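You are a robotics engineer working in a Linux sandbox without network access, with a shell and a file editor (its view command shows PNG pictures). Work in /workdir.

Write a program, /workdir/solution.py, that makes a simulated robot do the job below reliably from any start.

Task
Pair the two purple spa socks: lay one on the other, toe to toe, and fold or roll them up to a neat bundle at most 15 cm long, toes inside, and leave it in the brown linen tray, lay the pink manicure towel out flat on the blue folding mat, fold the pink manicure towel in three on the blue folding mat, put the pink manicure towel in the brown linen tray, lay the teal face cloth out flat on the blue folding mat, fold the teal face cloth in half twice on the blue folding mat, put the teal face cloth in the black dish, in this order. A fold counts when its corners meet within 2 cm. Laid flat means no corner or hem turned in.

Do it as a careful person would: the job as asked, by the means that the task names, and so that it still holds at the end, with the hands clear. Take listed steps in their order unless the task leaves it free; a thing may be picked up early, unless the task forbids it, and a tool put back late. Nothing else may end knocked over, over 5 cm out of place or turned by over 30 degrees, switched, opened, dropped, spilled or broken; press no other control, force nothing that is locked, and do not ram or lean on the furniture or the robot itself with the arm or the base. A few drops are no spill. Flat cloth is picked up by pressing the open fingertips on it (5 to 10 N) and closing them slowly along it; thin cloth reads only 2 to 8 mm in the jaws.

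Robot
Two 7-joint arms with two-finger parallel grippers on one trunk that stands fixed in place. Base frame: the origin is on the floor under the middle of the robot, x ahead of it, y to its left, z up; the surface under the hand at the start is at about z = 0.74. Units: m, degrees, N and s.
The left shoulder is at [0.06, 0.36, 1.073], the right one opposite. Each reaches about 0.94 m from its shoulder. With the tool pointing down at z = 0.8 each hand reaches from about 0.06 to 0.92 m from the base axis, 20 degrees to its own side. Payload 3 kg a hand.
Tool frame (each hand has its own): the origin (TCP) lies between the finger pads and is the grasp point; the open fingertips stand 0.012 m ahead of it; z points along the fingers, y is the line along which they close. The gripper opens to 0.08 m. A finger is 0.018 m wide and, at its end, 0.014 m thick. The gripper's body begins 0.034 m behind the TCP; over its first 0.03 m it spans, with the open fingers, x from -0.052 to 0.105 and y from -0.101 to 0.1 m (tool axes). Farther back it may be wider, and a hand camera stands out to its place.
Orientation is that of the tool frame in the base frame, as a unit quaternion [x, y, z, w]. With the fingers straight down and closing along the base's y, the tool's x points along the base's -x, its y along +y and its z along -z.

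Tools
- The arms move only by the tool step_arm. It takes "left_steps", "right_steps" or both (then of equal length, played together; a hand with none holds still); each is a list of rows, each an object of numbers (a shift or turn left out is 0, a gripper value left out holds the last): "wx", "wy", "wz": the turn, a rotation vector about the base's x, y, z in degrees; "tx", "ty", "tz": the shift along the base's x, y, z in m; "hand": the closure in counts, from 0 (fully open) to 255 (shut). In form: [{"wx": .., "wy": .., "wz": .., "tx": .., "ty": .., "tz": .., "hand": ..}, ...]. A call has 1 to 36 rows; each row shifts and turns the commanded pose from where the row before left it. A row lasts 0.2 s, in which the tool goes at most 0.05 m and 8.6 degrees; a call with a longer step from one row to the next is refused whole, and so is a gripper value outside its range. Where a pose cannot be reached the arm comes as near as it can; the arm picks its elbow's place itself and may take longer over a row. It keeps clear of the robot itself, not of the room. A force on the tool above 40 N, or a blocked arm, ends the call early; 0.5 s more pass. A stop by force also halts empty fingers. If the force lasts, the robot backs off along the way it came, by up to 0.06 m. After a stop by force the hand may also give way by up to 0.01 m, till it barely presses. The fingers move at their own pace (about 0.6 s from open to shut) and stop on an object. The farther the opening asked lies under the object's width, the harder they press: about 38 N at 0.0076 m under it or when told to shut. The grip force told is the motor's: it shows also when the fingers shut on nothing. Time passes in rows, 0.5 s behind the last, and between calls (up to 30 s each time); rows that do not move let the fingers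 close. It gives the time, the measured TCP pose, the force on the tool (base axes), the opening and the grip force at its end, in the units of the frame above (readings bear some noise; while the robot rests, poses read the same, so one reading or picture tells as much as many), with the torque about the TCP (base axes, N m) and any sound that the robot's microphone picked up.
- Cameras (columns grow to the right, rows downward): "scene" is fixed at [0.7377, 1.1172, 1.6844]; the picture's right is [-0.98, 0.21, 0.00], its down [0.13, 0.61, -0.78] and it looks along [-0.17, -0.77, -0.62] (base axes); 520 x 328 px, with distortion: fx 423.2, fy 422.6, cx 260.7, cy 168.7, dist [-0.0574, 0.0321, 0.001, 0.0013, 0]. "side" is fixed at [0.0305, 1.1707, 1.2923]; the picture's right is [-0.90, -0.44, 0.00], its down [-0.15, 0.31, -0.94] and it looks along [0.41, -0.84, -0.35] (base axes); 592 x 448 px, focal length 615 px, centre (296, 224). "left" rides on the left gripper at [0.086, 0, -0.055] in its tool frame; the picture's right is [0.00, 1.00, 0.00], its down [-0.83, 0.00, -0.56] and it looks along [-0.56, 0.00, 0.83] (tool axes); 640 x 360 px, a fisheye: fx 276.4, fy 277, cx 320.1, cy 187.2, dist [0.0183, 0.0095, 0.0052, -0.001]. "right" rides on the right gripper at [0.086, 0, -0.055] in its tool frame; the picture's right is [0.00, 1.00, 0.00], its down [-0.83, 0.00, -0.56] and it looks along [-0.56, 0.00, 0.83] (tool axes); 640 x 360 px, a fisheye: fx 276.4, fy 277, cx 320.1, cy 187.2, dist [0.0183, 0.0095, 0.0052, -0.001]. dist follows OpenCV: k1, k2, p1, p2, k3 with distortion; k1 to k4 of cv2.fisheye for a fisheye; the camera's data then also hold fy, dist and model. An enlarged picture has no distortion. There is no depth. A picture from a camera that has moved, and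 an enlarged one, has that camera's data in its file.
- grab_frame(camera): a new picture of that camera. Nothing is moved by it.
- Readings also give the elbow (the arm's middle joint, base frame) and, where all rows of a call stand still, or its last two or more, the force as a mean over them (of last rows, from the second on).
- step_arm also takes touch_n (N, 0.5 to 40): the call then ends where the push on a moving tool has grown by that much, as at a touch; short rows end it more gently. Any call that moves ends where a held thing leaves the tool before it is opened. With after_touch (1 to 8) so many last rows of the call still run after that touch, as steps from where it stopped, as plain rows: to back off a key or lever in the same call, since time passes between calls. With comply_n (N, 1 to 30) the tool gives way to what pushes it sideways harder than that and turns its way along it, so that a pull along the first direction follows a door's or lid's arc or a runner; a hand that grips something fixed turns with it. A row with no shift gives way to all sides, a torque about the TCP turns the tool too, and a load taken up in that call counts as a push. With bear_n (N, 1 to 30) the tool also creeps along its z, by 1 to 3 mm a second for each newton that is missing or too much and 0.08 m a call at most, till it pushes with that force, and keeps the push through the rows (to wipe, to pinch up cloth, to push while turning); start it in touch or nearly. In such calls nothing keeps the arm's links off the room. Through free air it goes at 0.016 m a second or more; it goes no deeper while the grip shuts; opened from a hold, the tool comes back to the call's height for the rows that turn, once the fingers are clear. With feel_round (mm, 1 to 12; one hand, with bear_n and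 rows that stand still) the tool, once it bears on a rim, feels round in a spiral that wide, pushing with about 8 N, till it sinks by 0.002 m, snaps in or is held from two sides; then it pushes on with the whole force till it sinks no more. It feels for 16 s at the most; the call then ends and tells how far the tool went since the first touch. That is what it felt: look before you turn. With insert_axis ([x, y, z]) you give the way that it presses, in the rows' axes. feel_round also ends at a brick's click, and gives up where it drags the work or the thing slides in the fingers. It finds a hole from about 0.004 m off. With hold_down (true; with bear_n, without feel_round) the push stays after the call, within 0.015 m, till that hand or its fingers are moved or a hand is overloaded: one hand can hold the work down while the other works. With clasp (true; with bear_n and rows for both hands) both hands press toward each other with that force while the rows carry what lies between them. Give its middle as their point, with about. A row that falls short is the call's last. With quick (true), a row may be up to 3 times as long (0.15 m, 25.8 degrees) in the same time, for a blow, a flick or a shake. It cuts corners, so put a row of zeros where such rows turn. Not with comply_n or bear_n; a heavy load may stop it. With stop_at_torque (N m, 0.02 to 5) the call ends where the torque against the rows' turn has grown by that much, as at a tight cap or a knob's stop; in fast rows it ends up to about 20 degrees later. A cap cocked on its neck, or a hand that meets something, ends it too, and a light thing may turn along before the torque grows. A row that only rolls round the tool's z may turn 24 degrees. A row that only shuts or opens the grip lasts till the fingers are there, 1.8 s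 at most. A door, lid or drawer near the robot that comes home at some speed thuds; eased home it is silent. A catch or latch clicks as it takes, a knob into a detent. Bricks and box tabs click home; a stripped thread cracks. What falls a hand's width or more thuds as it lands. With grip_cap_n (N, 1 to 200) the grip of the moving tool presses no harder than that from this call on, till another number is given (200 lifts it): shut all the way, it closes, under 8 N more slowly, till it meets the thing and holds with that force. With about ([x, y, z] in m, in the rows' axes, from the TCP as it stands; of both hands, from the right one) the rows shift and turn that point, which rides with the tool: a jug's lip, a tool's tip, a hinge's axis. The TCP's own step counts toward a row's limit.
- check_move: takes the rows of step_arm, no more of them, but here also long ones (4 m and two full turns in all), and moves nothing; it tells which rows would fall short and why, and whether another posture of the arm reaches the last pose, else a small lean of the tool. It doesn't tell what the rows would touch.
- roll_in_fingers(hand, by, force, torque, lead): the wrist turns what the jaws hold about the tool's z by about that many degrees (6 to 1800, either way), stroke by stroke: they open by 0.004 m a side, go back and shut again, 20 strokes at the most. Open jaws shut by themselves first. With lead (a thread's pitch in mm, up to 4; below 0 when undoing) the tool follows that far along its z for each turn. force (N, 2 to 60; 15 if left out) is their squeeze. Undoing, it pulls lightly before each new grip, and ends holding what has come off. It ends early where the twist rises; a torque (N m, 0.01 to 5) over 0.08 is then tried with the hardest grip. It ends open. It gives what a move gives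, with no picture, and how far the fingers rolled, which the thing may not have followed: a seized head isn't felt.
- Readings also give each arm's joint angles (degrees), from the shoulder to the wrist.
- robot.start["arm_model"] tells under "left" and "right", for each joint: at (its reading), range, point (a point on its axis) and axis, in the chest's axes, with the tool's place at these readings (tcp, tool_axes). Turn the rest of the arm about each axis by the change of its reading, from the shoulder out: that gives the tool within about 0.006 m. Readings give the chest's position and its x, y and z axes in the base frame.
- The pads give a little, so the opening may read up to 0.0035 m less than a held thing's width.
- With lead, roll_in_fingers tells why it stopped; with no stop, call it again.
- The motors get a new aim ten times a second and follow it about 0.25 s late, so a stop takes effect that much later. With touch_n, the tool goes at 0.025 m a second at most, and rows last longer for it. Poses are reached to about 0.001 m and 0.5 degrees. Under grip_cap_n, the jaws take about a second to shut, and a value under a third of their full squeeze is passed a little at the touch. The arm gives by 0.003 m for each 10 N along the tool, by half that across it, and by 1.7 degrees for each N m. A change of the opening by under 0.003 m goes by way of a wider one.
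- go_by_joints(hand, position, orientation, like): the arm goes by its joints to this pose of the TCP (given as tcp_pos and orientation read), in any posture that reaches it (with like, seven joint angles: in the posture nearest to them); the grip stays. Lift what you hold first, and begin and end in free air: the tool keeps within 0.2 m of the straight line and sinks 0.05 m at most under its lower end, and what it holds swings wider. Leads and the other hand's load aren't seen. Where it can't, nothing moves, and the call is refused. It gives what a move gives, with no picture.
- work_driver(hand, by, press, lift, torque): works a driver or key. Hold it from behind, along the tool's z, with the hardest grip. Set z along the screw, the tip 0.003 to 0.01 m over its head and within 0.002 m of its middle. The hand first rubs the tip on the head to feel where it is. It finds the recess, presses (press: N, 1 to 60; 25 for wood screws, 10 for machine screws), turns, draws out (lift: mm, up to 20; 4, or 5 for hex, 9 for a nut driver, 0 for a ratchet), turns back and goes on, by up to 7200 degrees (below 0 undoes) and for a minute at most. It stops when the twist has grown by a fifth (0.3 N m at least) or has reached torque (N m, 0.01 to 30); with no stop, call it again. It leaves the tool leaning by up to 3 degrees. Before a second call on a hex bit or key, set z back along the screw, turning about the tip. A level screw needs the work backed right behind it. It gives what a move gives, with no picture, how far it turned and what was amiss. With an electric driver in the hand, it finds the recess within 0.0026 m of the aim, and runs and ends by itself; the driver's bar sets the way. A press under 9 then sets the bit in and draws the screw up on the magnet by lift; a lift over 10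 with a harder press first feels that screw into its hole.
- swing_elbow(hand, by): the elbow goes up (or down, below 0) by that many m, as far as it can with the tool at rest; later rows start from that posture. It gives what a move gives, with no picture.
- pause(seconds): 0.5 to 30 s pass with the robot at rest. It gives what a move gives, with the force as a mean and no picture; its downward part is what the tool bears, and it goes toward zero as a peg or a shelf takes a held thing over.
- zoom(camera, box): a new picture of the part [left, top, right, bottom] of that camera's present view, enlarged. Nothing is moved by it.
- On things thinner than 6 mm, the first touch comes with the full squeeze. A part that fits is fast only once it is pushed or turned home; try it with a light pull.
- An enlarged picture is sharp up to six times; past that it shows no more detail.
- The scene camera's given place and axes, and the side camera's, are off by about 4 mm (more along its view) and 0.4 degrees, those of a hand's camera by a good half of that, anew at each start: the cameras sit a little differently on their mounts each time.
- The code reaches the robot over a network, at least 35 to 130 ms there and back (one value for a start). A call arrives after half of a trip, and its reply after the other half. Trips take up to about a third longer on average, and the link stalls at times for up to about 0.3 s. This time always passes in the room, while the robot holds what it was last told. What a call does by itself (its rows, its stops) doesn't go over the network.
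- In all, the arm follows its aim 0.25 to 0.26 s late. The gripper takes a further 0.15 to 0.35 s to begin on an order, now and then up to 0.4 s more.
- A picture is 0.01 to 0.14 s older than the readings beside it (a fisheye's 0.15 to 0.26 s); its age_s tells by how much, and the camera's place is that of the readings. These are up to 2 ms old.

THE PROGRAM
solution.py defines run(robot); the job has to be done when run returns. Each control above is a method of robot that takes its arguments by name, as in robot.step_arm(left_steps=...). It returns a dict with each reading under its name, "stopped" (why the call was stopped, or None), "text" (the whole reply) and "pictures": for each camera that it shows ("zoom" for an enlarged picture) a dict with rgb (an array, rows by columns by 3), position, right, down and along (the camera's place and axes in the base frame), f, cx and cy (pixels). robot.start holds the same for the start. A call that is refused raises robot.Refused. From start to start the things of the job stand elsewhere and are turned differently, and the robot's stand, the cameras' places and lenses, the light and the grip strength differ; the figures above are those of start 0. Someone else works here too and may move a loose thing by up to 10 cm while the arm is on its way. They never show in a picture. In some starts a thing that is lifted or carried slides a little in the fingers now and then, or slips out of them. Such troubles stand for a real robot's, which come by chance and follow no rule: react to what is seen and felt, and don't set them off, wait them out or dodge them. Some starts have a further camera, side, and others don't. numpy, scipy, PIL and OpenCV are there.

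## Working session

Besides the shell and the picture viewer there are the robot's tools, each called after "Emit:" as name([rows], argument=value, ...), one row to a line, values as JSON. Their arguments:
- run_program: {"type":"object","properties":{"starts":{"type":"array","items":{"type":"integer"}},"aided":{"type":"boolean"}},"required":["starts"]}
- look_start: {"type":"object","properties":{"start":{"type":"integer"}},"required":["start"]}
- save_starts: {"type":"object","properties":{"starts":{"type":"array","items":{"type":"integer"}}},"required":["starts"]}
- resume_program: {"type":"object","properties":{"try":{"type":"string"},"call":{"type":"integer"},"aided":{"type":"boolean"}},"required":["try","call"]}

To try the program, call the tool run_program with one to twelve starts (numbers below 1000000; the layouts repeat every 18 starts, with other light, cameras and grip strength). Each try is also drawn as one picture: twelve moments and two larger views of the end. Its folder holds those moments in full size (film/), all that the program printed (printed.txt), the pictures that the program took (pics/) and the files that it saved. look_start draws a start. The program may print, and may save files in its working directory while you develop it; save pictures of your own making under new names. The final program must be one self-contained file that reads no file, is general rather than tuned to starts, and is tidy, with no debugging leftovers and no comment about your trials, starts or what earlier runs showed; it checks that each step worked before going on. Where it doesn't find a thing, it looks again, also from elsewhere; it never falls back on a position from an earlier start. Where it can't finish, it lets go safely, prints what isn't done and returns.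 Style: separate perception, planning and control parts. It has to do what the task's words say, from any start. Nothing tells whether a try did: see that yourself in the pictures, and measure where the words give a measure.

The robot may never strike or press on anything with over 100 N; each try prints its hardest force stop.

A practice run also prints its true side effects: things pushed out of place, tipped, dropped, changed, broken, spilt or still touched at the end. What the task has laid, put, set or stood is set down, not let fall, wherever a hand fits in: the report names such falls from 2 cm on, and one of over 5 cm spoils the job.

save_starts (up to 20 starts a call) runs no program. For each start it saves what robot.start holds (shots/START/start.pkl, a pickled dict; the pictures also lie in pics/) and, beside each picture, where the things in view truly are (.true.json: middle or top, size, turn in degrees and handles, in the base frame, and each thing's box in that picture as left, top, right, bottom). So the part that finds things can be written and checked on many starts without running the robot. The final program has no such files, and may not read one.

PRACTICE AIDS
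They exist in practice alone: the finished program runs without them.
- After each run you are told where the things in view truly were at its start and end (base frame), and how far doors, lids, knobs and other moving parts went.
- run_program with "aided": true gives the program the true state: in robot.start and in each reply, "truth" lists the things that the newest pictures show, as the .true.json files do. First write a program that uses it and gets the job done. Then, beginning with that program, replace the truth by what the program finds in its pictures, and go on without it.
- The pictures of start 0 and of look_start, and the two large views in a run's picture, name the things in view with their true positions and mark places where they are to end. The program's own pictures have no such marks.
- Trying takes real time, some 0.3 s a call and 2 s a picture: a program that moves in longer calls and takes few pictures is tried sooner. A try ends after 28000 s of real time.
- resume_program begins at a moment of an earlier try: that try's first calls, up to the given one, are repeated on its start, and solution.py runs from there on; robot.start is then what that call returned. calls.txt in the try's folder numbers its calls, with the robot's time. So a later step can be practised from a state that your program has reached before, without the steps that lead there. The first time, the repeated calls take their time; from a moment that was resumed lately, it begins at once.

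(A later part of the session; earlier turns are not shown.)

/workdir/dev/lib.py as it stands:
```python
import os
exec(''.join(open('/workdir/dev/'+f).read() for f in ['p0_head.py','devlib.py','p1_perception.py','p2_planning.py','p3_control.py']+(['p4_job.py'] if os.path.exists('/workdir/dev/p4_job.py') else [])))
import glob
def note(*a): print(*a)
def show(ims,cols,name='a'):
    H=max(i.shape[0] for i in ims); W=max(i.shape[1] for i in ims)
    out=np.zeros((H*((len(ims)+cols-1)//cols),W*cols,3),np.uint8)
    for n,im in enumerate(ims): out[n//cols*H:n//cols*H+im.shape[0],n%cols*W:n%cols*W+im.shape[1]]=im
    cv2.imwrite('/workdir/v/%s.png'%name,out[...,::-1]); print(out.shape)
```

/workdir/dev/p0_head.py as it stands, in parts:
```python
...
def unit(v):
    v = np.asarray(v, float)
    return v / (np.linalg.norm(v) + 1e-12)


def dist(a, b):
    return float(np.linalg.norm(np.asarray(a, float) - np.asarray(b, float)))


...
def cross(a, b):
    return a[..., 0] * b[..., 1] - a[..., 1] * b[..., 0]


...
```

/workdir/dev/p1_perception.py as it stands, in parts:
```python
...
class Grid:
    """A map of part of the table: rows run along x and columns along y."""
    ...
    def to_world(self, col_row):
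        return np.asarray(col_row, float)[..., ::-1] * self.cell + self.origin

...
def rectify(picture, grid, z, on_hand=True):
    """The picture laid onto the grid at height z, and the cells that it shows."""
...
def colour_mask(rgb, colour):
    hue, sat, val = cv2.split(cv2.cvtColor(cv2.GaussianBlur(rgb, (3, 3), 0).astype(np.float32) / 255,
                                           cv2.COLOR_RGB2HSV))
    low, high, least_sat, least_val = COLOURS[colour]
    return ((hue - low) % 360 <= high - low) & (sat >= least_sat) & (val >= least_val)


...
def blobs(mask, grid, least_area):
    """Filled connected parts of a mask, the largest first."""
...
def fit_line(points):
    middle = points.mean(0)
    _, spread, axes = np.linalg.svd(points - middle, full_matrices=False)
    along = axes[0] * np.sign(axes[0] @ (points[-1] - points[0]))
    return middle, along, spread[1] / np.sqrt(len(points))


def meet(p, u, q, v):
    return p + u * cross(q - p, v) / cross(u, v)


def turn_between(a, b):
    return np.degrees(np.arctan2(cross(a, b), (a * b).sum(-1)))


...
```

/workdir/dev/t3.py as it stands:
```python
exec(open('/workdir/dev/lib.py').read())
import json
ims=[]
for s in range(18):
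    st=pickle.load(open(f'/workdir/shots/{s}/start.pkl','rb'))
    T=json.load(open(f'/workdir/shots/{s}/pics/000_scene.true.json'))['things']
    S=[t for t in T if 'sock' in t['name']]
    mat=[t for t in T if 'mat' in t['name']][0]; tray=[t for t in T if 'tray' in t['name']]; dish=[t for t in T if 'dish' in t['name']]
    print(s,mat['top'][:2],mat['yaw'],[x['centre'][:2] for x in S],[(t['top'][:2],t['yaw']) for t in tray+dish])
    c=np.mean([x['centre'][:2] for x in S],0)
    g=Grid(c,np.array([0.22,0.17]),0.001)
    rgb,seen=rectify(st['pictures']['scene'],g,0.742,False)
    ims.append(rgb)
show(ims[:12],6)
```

View /workdir/v/a.png

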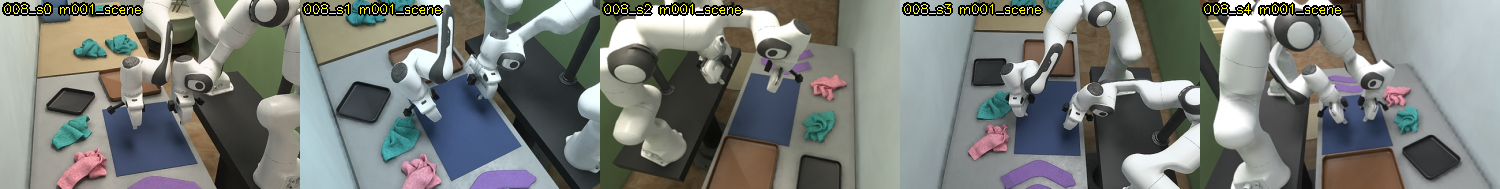

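```bash
cd /workdir; sed -i "s/\[(t\['top'\]\[:2\],t\['yaw'\]) for t in tray+dish\]/[(t.get('top',t.get('centre'))[:2],t.get('yaw')) for t in tray+dish]/" dev/t3.py; python3 dev/t3.py
```

```text
0 [0.48, -0.03] -90.0 [[0.521, 0.444], [0.52, 0.319]] [([0.469, -0.494], 6.0), ([0.469, -0.494], 6.0), ([0.798, -0.37], 60.0), ([0.798, -0.37], 60.0)]
1 [0.43, -0.03] -90.0 [[0.471, 0.444], [0.469, 0.319]] [([0.425, -0.445], -90.0), ([0.425, -0.445], -90.0), ([0.79, -0.332], 136.0), ([0.79, -0.332], 136.0)]
2 [0.48, 0.02] -90.0 [[0.521, 0.494], [0.519, 0.369]] [([0.457, -0.391], -179.0), ([0.457, -0.391], -179.0), ([0.815, -0.354], -90.0)]
3 [0.43, -0.13] -90.0 [[0.471, 0.344], [0.469, 0.219]] [([0.425, -0.545], -90.0), ([0.425, -0.545], -90.0), ([0.782, -0.42], 93.0), ([0.782, -0.42], 93.0)]
4 [0.43, -0.03] -90.0 [[0.471, 0.444], [0.47, 0.319]] [([0.425, -0.445], -90.0), ([0.425, -0.445], -90.0), ([0.751, -0.37], -158.0)]
5 [0.43, -0.03] -90.0 [[0.471, 0.444], [0.469, 0.319]] [([0.425, -0.445], -90.0), ([0.425, -0.445], -90.0), ([0.754, -0.412], -109.0)]
6 [0.43, -0.03] -90.0 [[0.471, 0.444], [0.47, 0.319]] [([0.425, -0.445], -90.0), ([0.425, -0.445], -90.0), ([0.792, -0.381], -144.0), ([0.792, -0.381], -144.0)]
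7 [0.48, 0.02] -90.0 [[0.521, 0.494], [0.519, 0.369]] [([0.432, -0.414], -180.0), ([0.432, -0.414], -180.0), ([0.804, -0.343], 165.0), ([0.804, -0.343], 165.0)]
8 [0.43, 0.02] -90.0 [[0.471, 0.494], [0.47, 0.369]] [([0.425, -0.395], -90.0), ([0.425, -0.395], -90.0), ([0.754, -0.255], 102.0), ([0.754, -0.255], 102.0)]
9 [0.43, -0.03] -90.0 [[0.471, 0.444], [0.47, 0.319]] [([0.425, -0.445], -90.0), ([0.425, -0.445], -90.0), ([0.725, -0.402], 14.0)]
10 [0.43, 0.02] -90.0 [[0.471, 0.494], [0.47, 0.369]] [([0.397, -0.439], 4.0), ([0.397, -0.439], 4.0), ([0.719, -0.265], 98.0), ([0.719, -0.265], 98.0)]
11 [0.43, -0.03] -90.0 [[0.471, 0.444], [0.469, 0.319]] [([0.425, -0.445], -90.0), ([0.425, -0.445], -90.0), ([0.744, -0.333], -88.0), ([0.744, -0.333], -88.0)]
12 [0.43, -0.08] -90.0 [[0.471, 0.394], [0.469, 0.269]] [([0.425, -0.495], -90.0), ([0.425, -0.495], -90.0), ([0.756, -0.463], -158.0), ([0.756, -0.463], -158.0)]
13 [0.48, -0.08] -90.0 [[0.521, 0.394], [0.52, 0.269]] [([0.481, -0.552], -92.0), ([0.481, -0.552], -92.0), ([0.843, -0.431], -9.0), ([0.843, -0.431], -9.0)]
14 [0.43, -0.03] -90.0 [[0.471, 0.444], [0.47, 0.319]] [([0.437, -0.453], -4.0), ([0.437, -0.453], -4.0), ([0.772, -0.437], -63.0)]
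15 [0.48, -0.08] -90.0 [[0.521, 0.394], [0.52, 0.269]] [([0.475, -0.495], -90.0), ([0.475, -0.495], -90.0), ([0.836, -0.426], 90.0)]
16 [0.48, -0.08] -90.0 [[0.521, 0.394], [0.52, 0.269]] [([0.475, -0.495], -90.0), ([0.475, -0.495], -90.0), ([0.778, -0.363], 98.0), ([0.778, -0.363], 98.0)]
17 [0.43, -0.08] -90.0 [[0.471, 0.394], [0.47, 0.269]] [([0.425, -0.495], -90.0), ([0.425, -0.495], -90.0), ([0.739, -0.41], -70.0), ([0.739, -0.41], -70.0)]
(880, 2040, 3)
```

View /workdir/v/a.png

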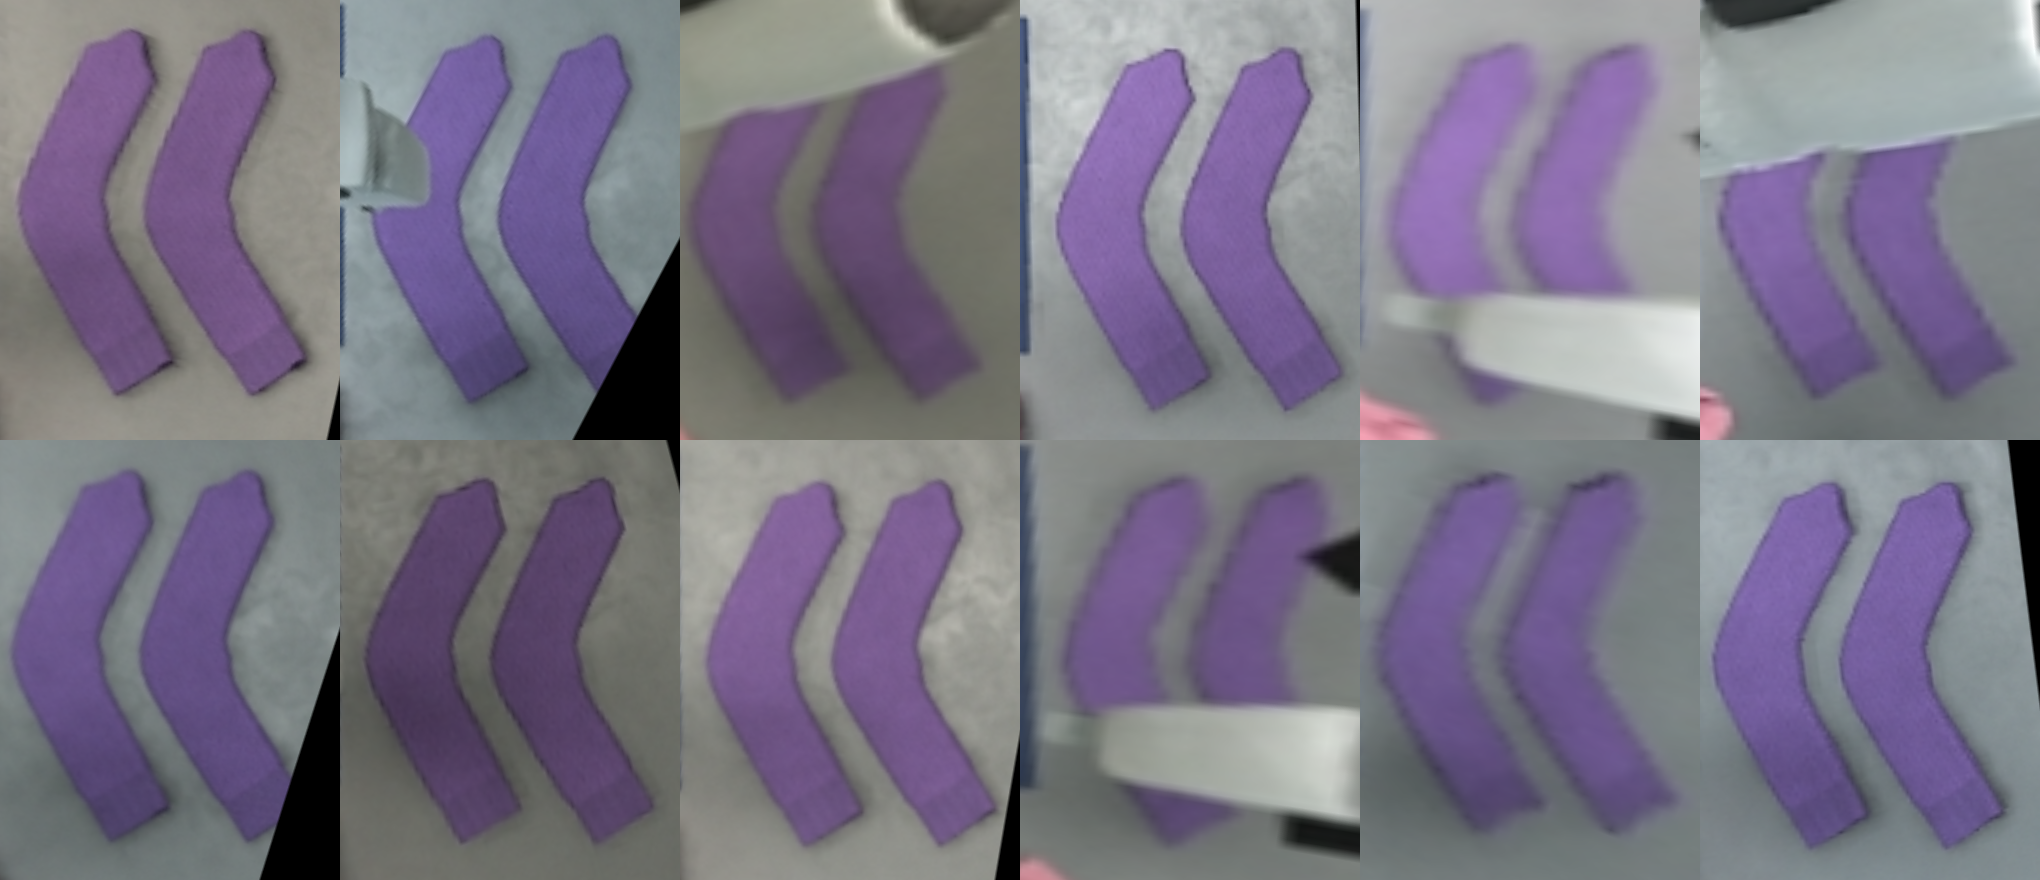

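```bash
cd /workdir; cat dev/e6.py; for s in 0 1 2 3 4 5; do echo == $s; grep -v "pic\|lag" runs/008_start$s/log.txt | cut -c1-170; done; python3 dev/rows.py 380 '005*start[0246]' 'two|one|end' 5
```

```text
def pair(m,z,s,yaw,lean):
    m=np.array(m)
    return {'left':Pose(at(m-direction(yaw)*s/2,z),yaw,lean),'right':Pose(at(m+direction(yaw)*s/2,z),yaw+180,lean)}
def run(robot):
    arms=Arms(robot); s=startno()
    yaw,lean,sep,z={0:(0,0,0.21,0.83),1:(0,20,0.21,0.83),2:(0,20,0.21,1.1),3:(-15,20,0.21,0.83),4:(0,25,0.10,0.83),5:(-90,25,0.08,0.83)}[s]
    note(yaw,lean,sep,z)
    arms.move({h:[p] for h,p in pair([0.43,0.1],max(z,0.95),0.3,yaw,lean).items()})
    if s<5:
        for y in (0.2,0.1,0,-0.1,-0.15,-0.2,-0.25):
            P=pair([0.43,y],z,sep,yaw,lean)
            if y==-0.25 and s==0:
                rows={h+'_steps':rows_along([arms.pose(h),P[h]]) for h in HANDS}; note(robot.check_move(**rows))
            note(y,arms.move(P))
            if y==-0.1: spy('scene',[0.43,-0.1,0.95],0.45)
    else:
        for lean,sep in ((0,0.16),(0,0.13),(0,0.11),(15,0.11),(15,0.08),(25,0.08),(25,0.05),(35,0.03)):
            note(lean,sep,arms.move(pair([0.43,0],z,sep,yaw,lean)))
        for y in (-0.2,-0.3,-0.35,-0.4,-0.45):
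            note(y,arms.move({h:within_reach(h,p) for h,p in pair([0.43,y],z,0.2,-90,0).items()}))
== 0
[0|0s] 0 0 0.21 0.83
[6|9s] 0.2 True
[8|12s] 0.1 True
[13|20s] 0 False
[15|26s] -0.1 False
[16|34s] -0.15 False
[18|38s] -0.2 False
[20|42s] -0.25 False
== 1
[0|0s] 0 20 0.21 0.83
[9|14s] 0.2 True
[10|17s] 0.1 True
[12|19s] 0 True
[13|22s] -0.1 True
[14|29s] -0.15 True
[15|31s] -0.2 True
[17|33s] -0.25 True
== 2
[0|0s] 0 20 0.21 1.1
[7|9s] 0.2 False
[9|11s] 0.1 True
[11|13s] 0 True
[13|15s] -0.1 True
[15|20s] -0.15 True
[16|21s] -0.2 True
[17|23s] -0.25 True
== 3
[0|0s] -15 20 0.21 0.83
[7|10s] 0.2 False
[9|12s] 0.1 True
[10|14s] 0 True
[12|16s] -0.1 True
[15|21s] -0.15 True
[16|22s] -0.2 True
[17|24s] -0.25 True
== 4
[0|0s] 0 25 0.1 0.83
[8|12s] 0.2 True
[9|14s] 0.1 True
[10|15s] 0 True
[11|17s] -0.1 True
[12|25s] -0.15 True
[13|27s] -0.2 True
[14|29s] -0.25 True
== 5
[0|0s] -90 25 0.08 0.83
[5|7s] 0 0.16 True
[6|9s] 0 0.13 True
[7|12s] 0 0.11 True
[8|13s] 15 0.11 True
[9|15s] 15 0.08 True
[10|17s] 25 0.08 True
[11|18s] 25 0.05 True
[12|21s] 35 0.03 True
[14|26s] -0.2 True
[15|28s] -0.3 True
[16|31s] -0.35 True
[17|33s] -0.4 True
[18|36s] -0.45 True
(867, 1520, 3)
```

View /workdir/v/a.png

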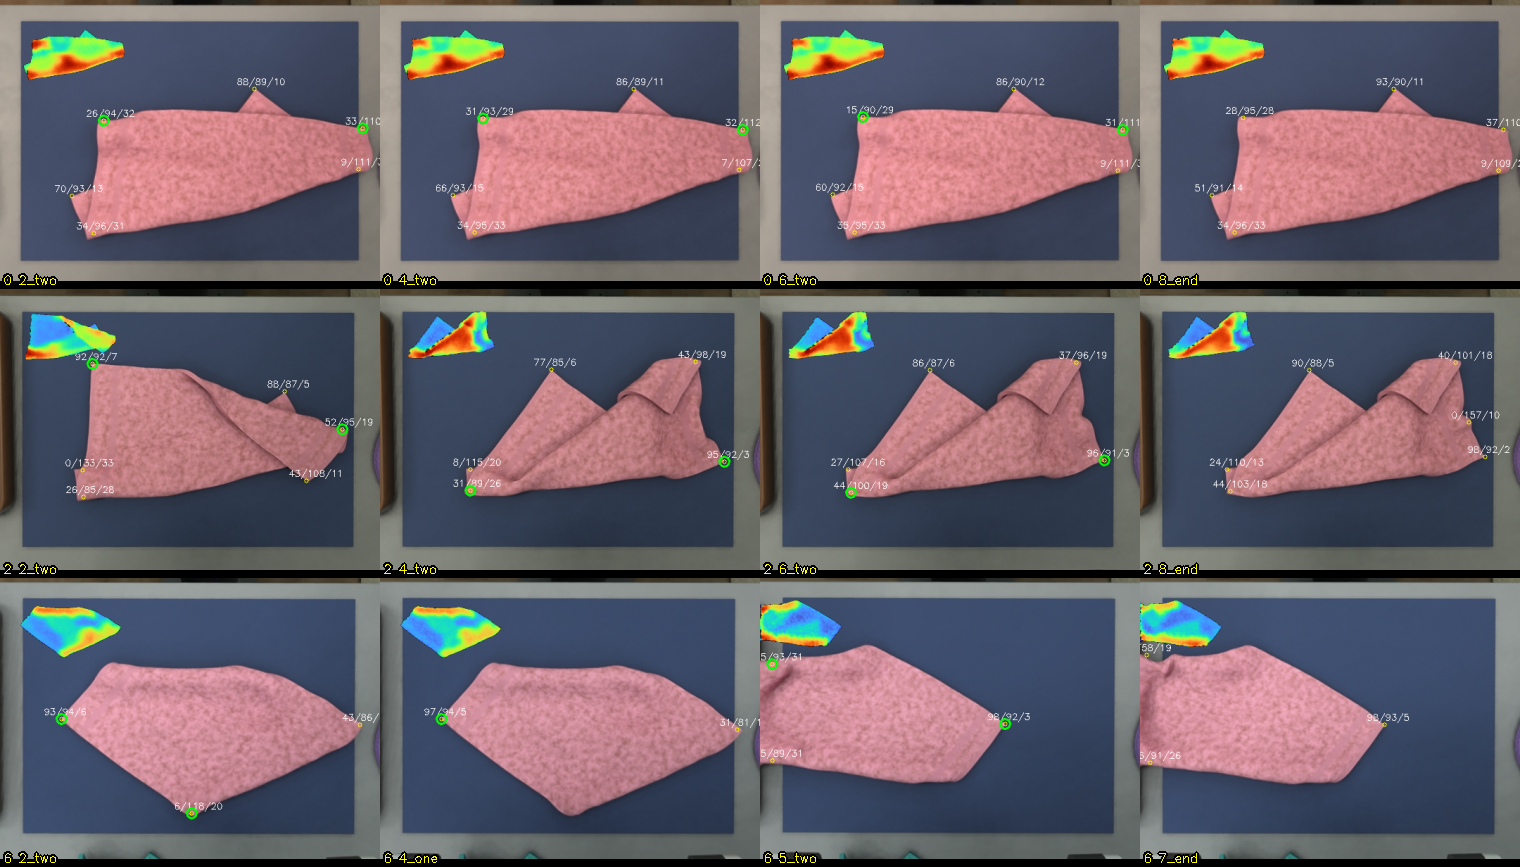

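```bash
cd /workdir; grep -i "text" runs/008_start0/log.txt | cut -c1-1500; grep lag runs/008_start[023]/log.txt | cut -c1-330; python3 - <<'E'
import pickle
s=pickle.load(open('/workdir/shots/0/start.pkl','rb'))
print(s.keys()); print(s['arm_model'])
E
```

```text
[18|38s] {'stopped': None, 'text': 'left hand would fall short: row 1 (row 1: the arm would meet the other arm; short by 0.157 m and 0.0 degrees; another posture of the arm reaches the last pose)', 'left hand would fall short': 'row 1 (row 1: the arm would meet the other arm; short by 0.157 m and 0.0 degrees; another posture of the arm reaches the last pose)', 'pictures': {}}
runs/008_start0/log.txt:[13|20s] lag {'left': array([ 0.001,  0.013, -0.001]), 'right': array([-0.001, -0.001, -0.   ])} {'left': (array([0.32, 0.  , 0.83, 0.  , 0.  , 0.  ]), 0.361), 'right': (array([  0.54,   0.  ,   0.83, 180.  ,   0.  ,   0.  ]), 0.509)}
runs/008_start0/log.txt:[15|26s] lag {'left': array([ 0.001,  0.088, -0.001]), 'right': array([-0.001,  0.067, -0.   ])} {'left': (array([ 0.32, -0.1 ,  0.83,  0.  ,  0.  ,  0.  ]), 0.444), 'right': (array([  0.54,  -0.1 ,   0.83, 180.  ,   0.  ,   0.  ]), 0.455)}
runs/008_start0/log.txt:[16|34s] lag {'left': array([ 0.   ,  0.116, -0.001]), 'right': array([-0.002,  0.078,  0.   ])} {'left': (array([ 0.32, -0.15,  0.83,  0.  ,  0.  ,  0.  ]), 0.488), 'right': (array([  0.54,  -0.15,   0.83, 180.  ,   0.  ,   0.  ]), 0.433)}
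runs/008_start0/log.txt:[18|38s] lag {'left': array([-0.001,  0.135, -0.001]), 'right': array([-0.001,  0.097, -0.001])} {'left': (array([ 0.32, -0.2 ,  0.83,  0.  ,  0.  ,  0.  ]), 0.533), 'right': (array([  0.54,  -0.2 ,   0.83, 180.  ,   0.  ,   0.  ]), 0.415)}
runs/008_start0/log.txt:[20|42s] lag {'left': array([-0.001,  0.157, -0.001]), 'right': array([-0.001,  0.107, -0.002])} {'left': (array([ 0.32, -0.25,  0.83,  0.  ,  0.  ,  0.  ]), 0.578), 'right': (array([  0.54,  -0.25,   0.83, 180.  ,   0.  ,   0.  ]), 0.401)}
runs/008_start2/log.txt:[7|9s] lag {'left': array([-0.015, -0.035,  0.   ]), 'right': array([ 0.024, -0.056,  0.001])} {'left': (array([ 0.32,  0.2 ,  1.1 ,  0.  , 20.  ,  0.  ]), 0.258), 'right': (array([  0.54,   0.2 ,   1.1 , 180.  ,  20.  ,   0.  ]), 0.737)}
runs/008_start3/log.txt:[7|10s] lag {'left': array([-0.037, -0.078,  0.105]), 'right': array([ 0.032, -0.084,  0.09 ])} {'left': (array([  0.33,   0.23,   0.83, -15.  ,  20.  ,   0.  ]), 0.167), 'right': (array([  0.53,   0.17,   0.83, 165.  ,  20.  ,   0.  ]), 0.66)}
dict_keys(['stopped', 'text', 'clock', 'left_tcp_pos', 'left_orientation', 'left_wrist_force', 'left_wrist_torque', 'left_opening', 'left_grip_force', 'left_joint angles', 'left_elbow', 'right_tcp_pos', 'right_orientation', 'right_wrist_force', 'right_wrist_torque', 'right_opening', 'right_grip_force', 'right_joint angles', 'right_elbow', 'chest position', 'chest axes', 'pictures', 'arm_model'])
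{'left': {'at': [15.66, -9.48, 5.06, 129.53, 0.95, 59.94, 20.1], 'range': [[-164.0, 164.0], [-99.0, 99.0], [-164.0, 164.0], [6.0, 174.0], [-164.0, 164.0], [-33.0, 179.0], [-209.0, 119.0]], 'point': [[0.06, 0.36, 0.0], [0.06, 0.36, 0.0], [0.0099, 0.374, 0.3117], [0.086, 0.3452, 0.3252], [0.4362, 0.2151, 0.2041], [0.4362, 0.2151, 0.2041], [0.5188, 0.1847, 0.097]], 'axis': [[0.0, 0.0, -1.0], [0.2699, 0.9629, 0.0], [0.1585, -0.0444, -0.9864], [0.3526, 0.9357, 0.0145], [-0.8122, 0.2983, 0.5014], [0.3448, 0.9387, 0.0001], [0.0004, -0.0003, 1.0]], 'slides': [False, False, False, False, False, False, False], 'tcp': [0.5187, 0.1848, -0.003], 'tool_axes': [[-1.0, 0.0013, 0.0004], [0.0013, 1.0, 0.0003], [-0.0004, 0.0003, -1.0]]}, 'right': {'at': [5.56, -1.47, 4.41, 132.34, 0.15, 49.12, 9.89], 'range': [[-164.0, 164.0], [-99.0, 99.0], [-164.0, 164.0], [6.0, 174.0], [-164.0, 164.0], [-33.0, 179.0], [-209.0, 119.0]], 'point': [[0.06, -0.36, 0.0], [0.06, -0.36, 0.0], [0.052, -0.3608, 0.3159], [0.1332, -0.3465, 0.318], [0.4724, -0.2873, 0.1291], [0.4724, -0.2873, 0.1291], [0.5591, -0.2722, 0.022]], 'axis': [[0.0, 0.0, 1.0], [-0.0969, 0.9953, 0.0], [-0.0255, -0.0025, 0.9997], [-0.1731, 0.9849, -0.002], [0.7449, 0.1296, -0.6545], [-0.1714, 0.9852, 0.0], [-0.0001, 0.0, -1.0]], 'slides': [False, False, False, False, False, False, False], 'tcp': [0.5591, -0.2722, -0.078], 'tool_axes': [[-1.0, 0.0004, 0.0001], [0.0004, 1.0, 0.0], [-0.0001, 0.0, -1.0]]}}
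```

```bash
cd /workdir/dev; cat >> p1_perception.py <<'E'
@dataclass
class Outline:
    """A four-sided cloth: its corners in turn, and how far the outline strays from them."""
    corners: np.ndarray
    stray: float

    @property
    def sides(self):
        return np.linalg.norm(np.roll(self.corners, -1, 0) - self.corners, axis=1)

    @property
    def middle(self):
        return self.corners.mean(0)

    def facing(self, way):
        """The corners, beginning with the two that end the side which faces that way."""
        outward = (self.corners + np.roll(self.corners, -1, 0)) / 2 - self.middle
        return np.roll(self.corners, -int(np.argmax([unit(o) @ way for o in outward])), 0)


def gap_to_side(points, a, b):
    share = np.clip((points - a) @ (b - a) / ((b - a) @ (b - a)), 0, 1)
    return np.linalg.norm(points - a - share[:, None] * (b - a), axis=1), share


def fit_outline(shape):
    """The four straight sides that follow a shape's outline best."""
    points = shape.outline
    corners = shape.box if cross(shape.box[1] - shape.box[0], shape.box[2] - shape.box[1]) > 0 else shape.box[::-1]
    for _ in range(3):
        gaps, shares = map(np.array, zip(*(gap_to_side(points, corners[i], corners[(i + 1) % 4]) for i in range(4))))
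        lines = []
        for i in range(4):
            own = points[(gaps.argmin(0) == i) & (np.abs(shares[i] - 0.5) < 0.44)]
            if len(own) < 20:
                return Outline(corners, 1.0)
            lines.append(fit_line(own)[:2])
        if any(abs(cross(lines[i - 1][1], lines[i][1])) < 0.5 for i in range(4)):
            return Outline(corners, 1.0)
        corners = np.array([meet(*lines[i - 1], *lines[i]) for i in range(4)])
    missing = max(np.linalg.norm(points - corner, axis=1).min() for corner in corners)
    return Outline(corners, float(max(gaps.min(0).max(), 0.7 * missing)))


@dataclass
class Sock:
    """A sock lying stretched out: three points of its middle line."""
    toe: np.ndarray
    heel: np.ndarray
    cuff: np.ndarray
    shape: Shape

    @property
    def foot(self):
        return unit(self.toe - self.heel)

    @property
    def leg(self):
        return unit(self.cuff - self.heel)

    @property
    def bend(self):
        """Which way the sock bends, +1 or -1; it changes when the sock is turned over."""
        return np.sign(cross(self.foot, self.leg))

    def turned_round(self):
        return Sock(self.cuff, self.heel, self.toe, self.shape)


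def fit_sock(shape):
    """The sock that a shape shows, or None if it is not one straight foot and one straight leg."""
    if not 0.30 < shape.length < 0.42:
        return None
    points = shape.grid.to_world(np.argwhere(shape.mask)[:, ::-1])
    tips = shape.outline[::4]
    spans = np.linalg.norm(tips[:, None] - tips[None], axis=2)
    a, b = tips[list(np.unravel_index(spans.argmax(), spans.shape))]
    share = (points - a) @ (b - a) / spans.max() ** 2
    limbs = []
    for shares in (np.arange(0.40, 0.17, -0.02), np.arange(0.60, 0.83, 0.02)):
        middles = np.array([points[np.abs(share - s) < 0.01].mean(0) for s in shares])
        limbs.append(fit_line(middles))
    if max(limb[2] for limb in limbs) > 0.004 or not 20 < abs(turn_between(limbs[0][1], -limbs[1][1])) < 80:
        return None
    heel = meet(*limbs[0][:2], *limbs[1][:2])
    ends, taper = [], []
    for _, along, _ in limbs:
        run = (points - heel) @ along
        ends.append(heel + along * np.percentile(run, 99.8))
        last, before = (np.count_nonzero(np.abs(run - run.max() + d) < 0.008) for d in (0.012, 0.06))
        taper.append(last / max(before, 1))
    toe = int(np.argmin(taper))
    return Sock(ends[toe], heel, ends[1 - toe], shape)


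E
cat > t4.py <<'E'
exec(open('/workdir/dev/lib.py').read())
import json
for s in (0,3,6,7,8,11):
    st=pickle.load(open(f'/workdir/shots/{s}/start.pkl','rb'))
    T=json.load(open(f'/workdir/shots/{s}/pics/000_scene.true.json'))['things']
    S=[t for t in T if 'sock' in t['name']]
    c=np.mean([x['centre'][:2] for x in S],0)
    g=Grid(c,np.array([0.22,0.17]),0.001)
    rgb,seen=rectify(st['pictures']['scene'],g,0.742,False)
    for sh in blobs(colour_mask(rgb,'purple'),g,0.002):
        k=fit_sock(sh); print(s,round(sh.area,4),k and (k.toe,k.heel,k.cuff,dist(k.toe,k.heel),dist(k.cuff,k.heel),turn_between(k.foot,k.leg),sh.middle))
E
python3 t4.py
```

```text
0 0.0279 (array([0.3355, 0.4632]), array([0.5117, 0.3879]), array([0.6785, 0.4888]), 0.1916337501954922, 0.19496219561493713, np.float64(-125.68959825855447), array([0.5129, 0.4305]))
0 0.0279 (array([0.3351, 0.3456]), array([0.5079, 0.2628]), array([0.6793, 0.3543]), 0.1916318072895121, 0.1942279232242833, np.float64(-126.32498676581686), array([0.511 , 0.3048]))
3 0.0281 (array([0.3018, 0.3798]), array([0.4779, 0.3045]), array([0.643 , 0.4041]), 0.19146146429579647, 0.1928955311466259, np.float64(-125.73001640284694), array([0.4798, 0.3469]))
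3 0.028 (array([0.3031, 0.2649]), array([0.474 , 0.1806]), array([0.6445, 0.2711]), 0.1905638550351127, 0.19309362436777316, np.float64(-125.78315112221966), array([0.4786, 0.2225]))
6 0.0296 (array([0.2856, 0.3437]), array([0.4604, 0.2566]), array([0.6359, 0.3493]), 0.19533955681703255, 0.1984320003195405, np.float64(-125.66621083093095), array([0.4646, 0.2999]))
6 0.0289 (array([0.2848, 0.4617]), array([0.4659, 0.3841]), array([0.6339, 0.4865]), 0.1970344087383859, 0.19669555414832857, np.float64(-125.45483450445448), array([0.464 , 0.4263]))
7 0.0277 (array([0.343 , 0.5223]), array([0.5191, 0.4451]), array([0.6857, 0.5442]), 0.19226513745678547, 0.1938840281612387, np.float64(-125.56059247550853), array([0.5214, 0.4877]))
7 0.0276 (array([0.3436, 0.4057]), array([0.5148, 0.3198]), array([0.686 , 0.4098]), 0.19155674887862242, 0.19340315397450186, np.float64(-125.6248221169233), array([0.5194, 0.3621]))
8 0.0278 (array([0.2973, 0.404 ]), array([0.4691, 0.3205]), array([0.6402, 0.4128]), 0.1909853715190804, 0.19442558242357888, np.float64(-125.73223327780671), array([0.4733, 0.3629]))
8 0.0277 (array([0.2956, 0.5202]), array([0.473 , 0.4459]), array([0.6377, 0.5475]), 0.19231080134299763, 0.1935112955140316, np.float64(-125.61499339142694), array([0.474 , 0.4885]))
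11 0.0295 (array([0.2959, 0.3426]), array([0.47  , 0.2575]), array([0.6427, 0.3494]), 0.19380211077629111, 0.19562478453562387, np.float64(-125.9050351914837), array([0.4737, 0.3   ]))
11 0.0294 (array([0.2953, 0.4601]), array([0.4736, 0.384 ]), array([0.6411, 0.485 ]), 0.19389401250378127, 0.19558630799903398, np.float64(-125.82264274433824), array([0.4749, 0.4268]))
```

```bash
cd /workdir; grep -h "stopped:" runs/*/log.txt | sed 's/^\[[^]]*\]//' | cut -c1-130 | sed 's/[0-9.]\+/N/g' | sort | uniq -c; grep -h "^\|" runs/007*/calls.txt | head -12 | cut -c1-220
```

```text
      2  stopped: stopped in row N (left hand): the force on the tool passed its limit at N N (the readings are from after the 
     10  stopped: stopped in row N (left hand): the force on the tool passed its limit at N N (the readings are from after the stop); th
      2  stopped: stopped in row N (left hand): the force on the tool passed its limit at N N (the readings are from after the stop); the
      5  stopped: stopped in row N (left hand): the held thing left the tool; the commanded pose is now the measured one
      1  stopped: stopped in row N (right hand): the force on the tool passed its limit at N N (the readings are from after the stop); t
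      2  stopped: stopped in row N (right hand): the held thing left the tool; the commanded pose is now the measured one
1 2.7 s step_arm
2 2.8 s zoom
3 4.8 s step_arm
4 4.9 s zoom
5 8.8 s step_arm
6 16.8 s step_arm
7 20.1 s step_arm
8 23.5 s step_arm
9 24.8 s step_arm
10 25.9 s step_arm
11 28.7 s step_arm
12 28.9 s zoom
```

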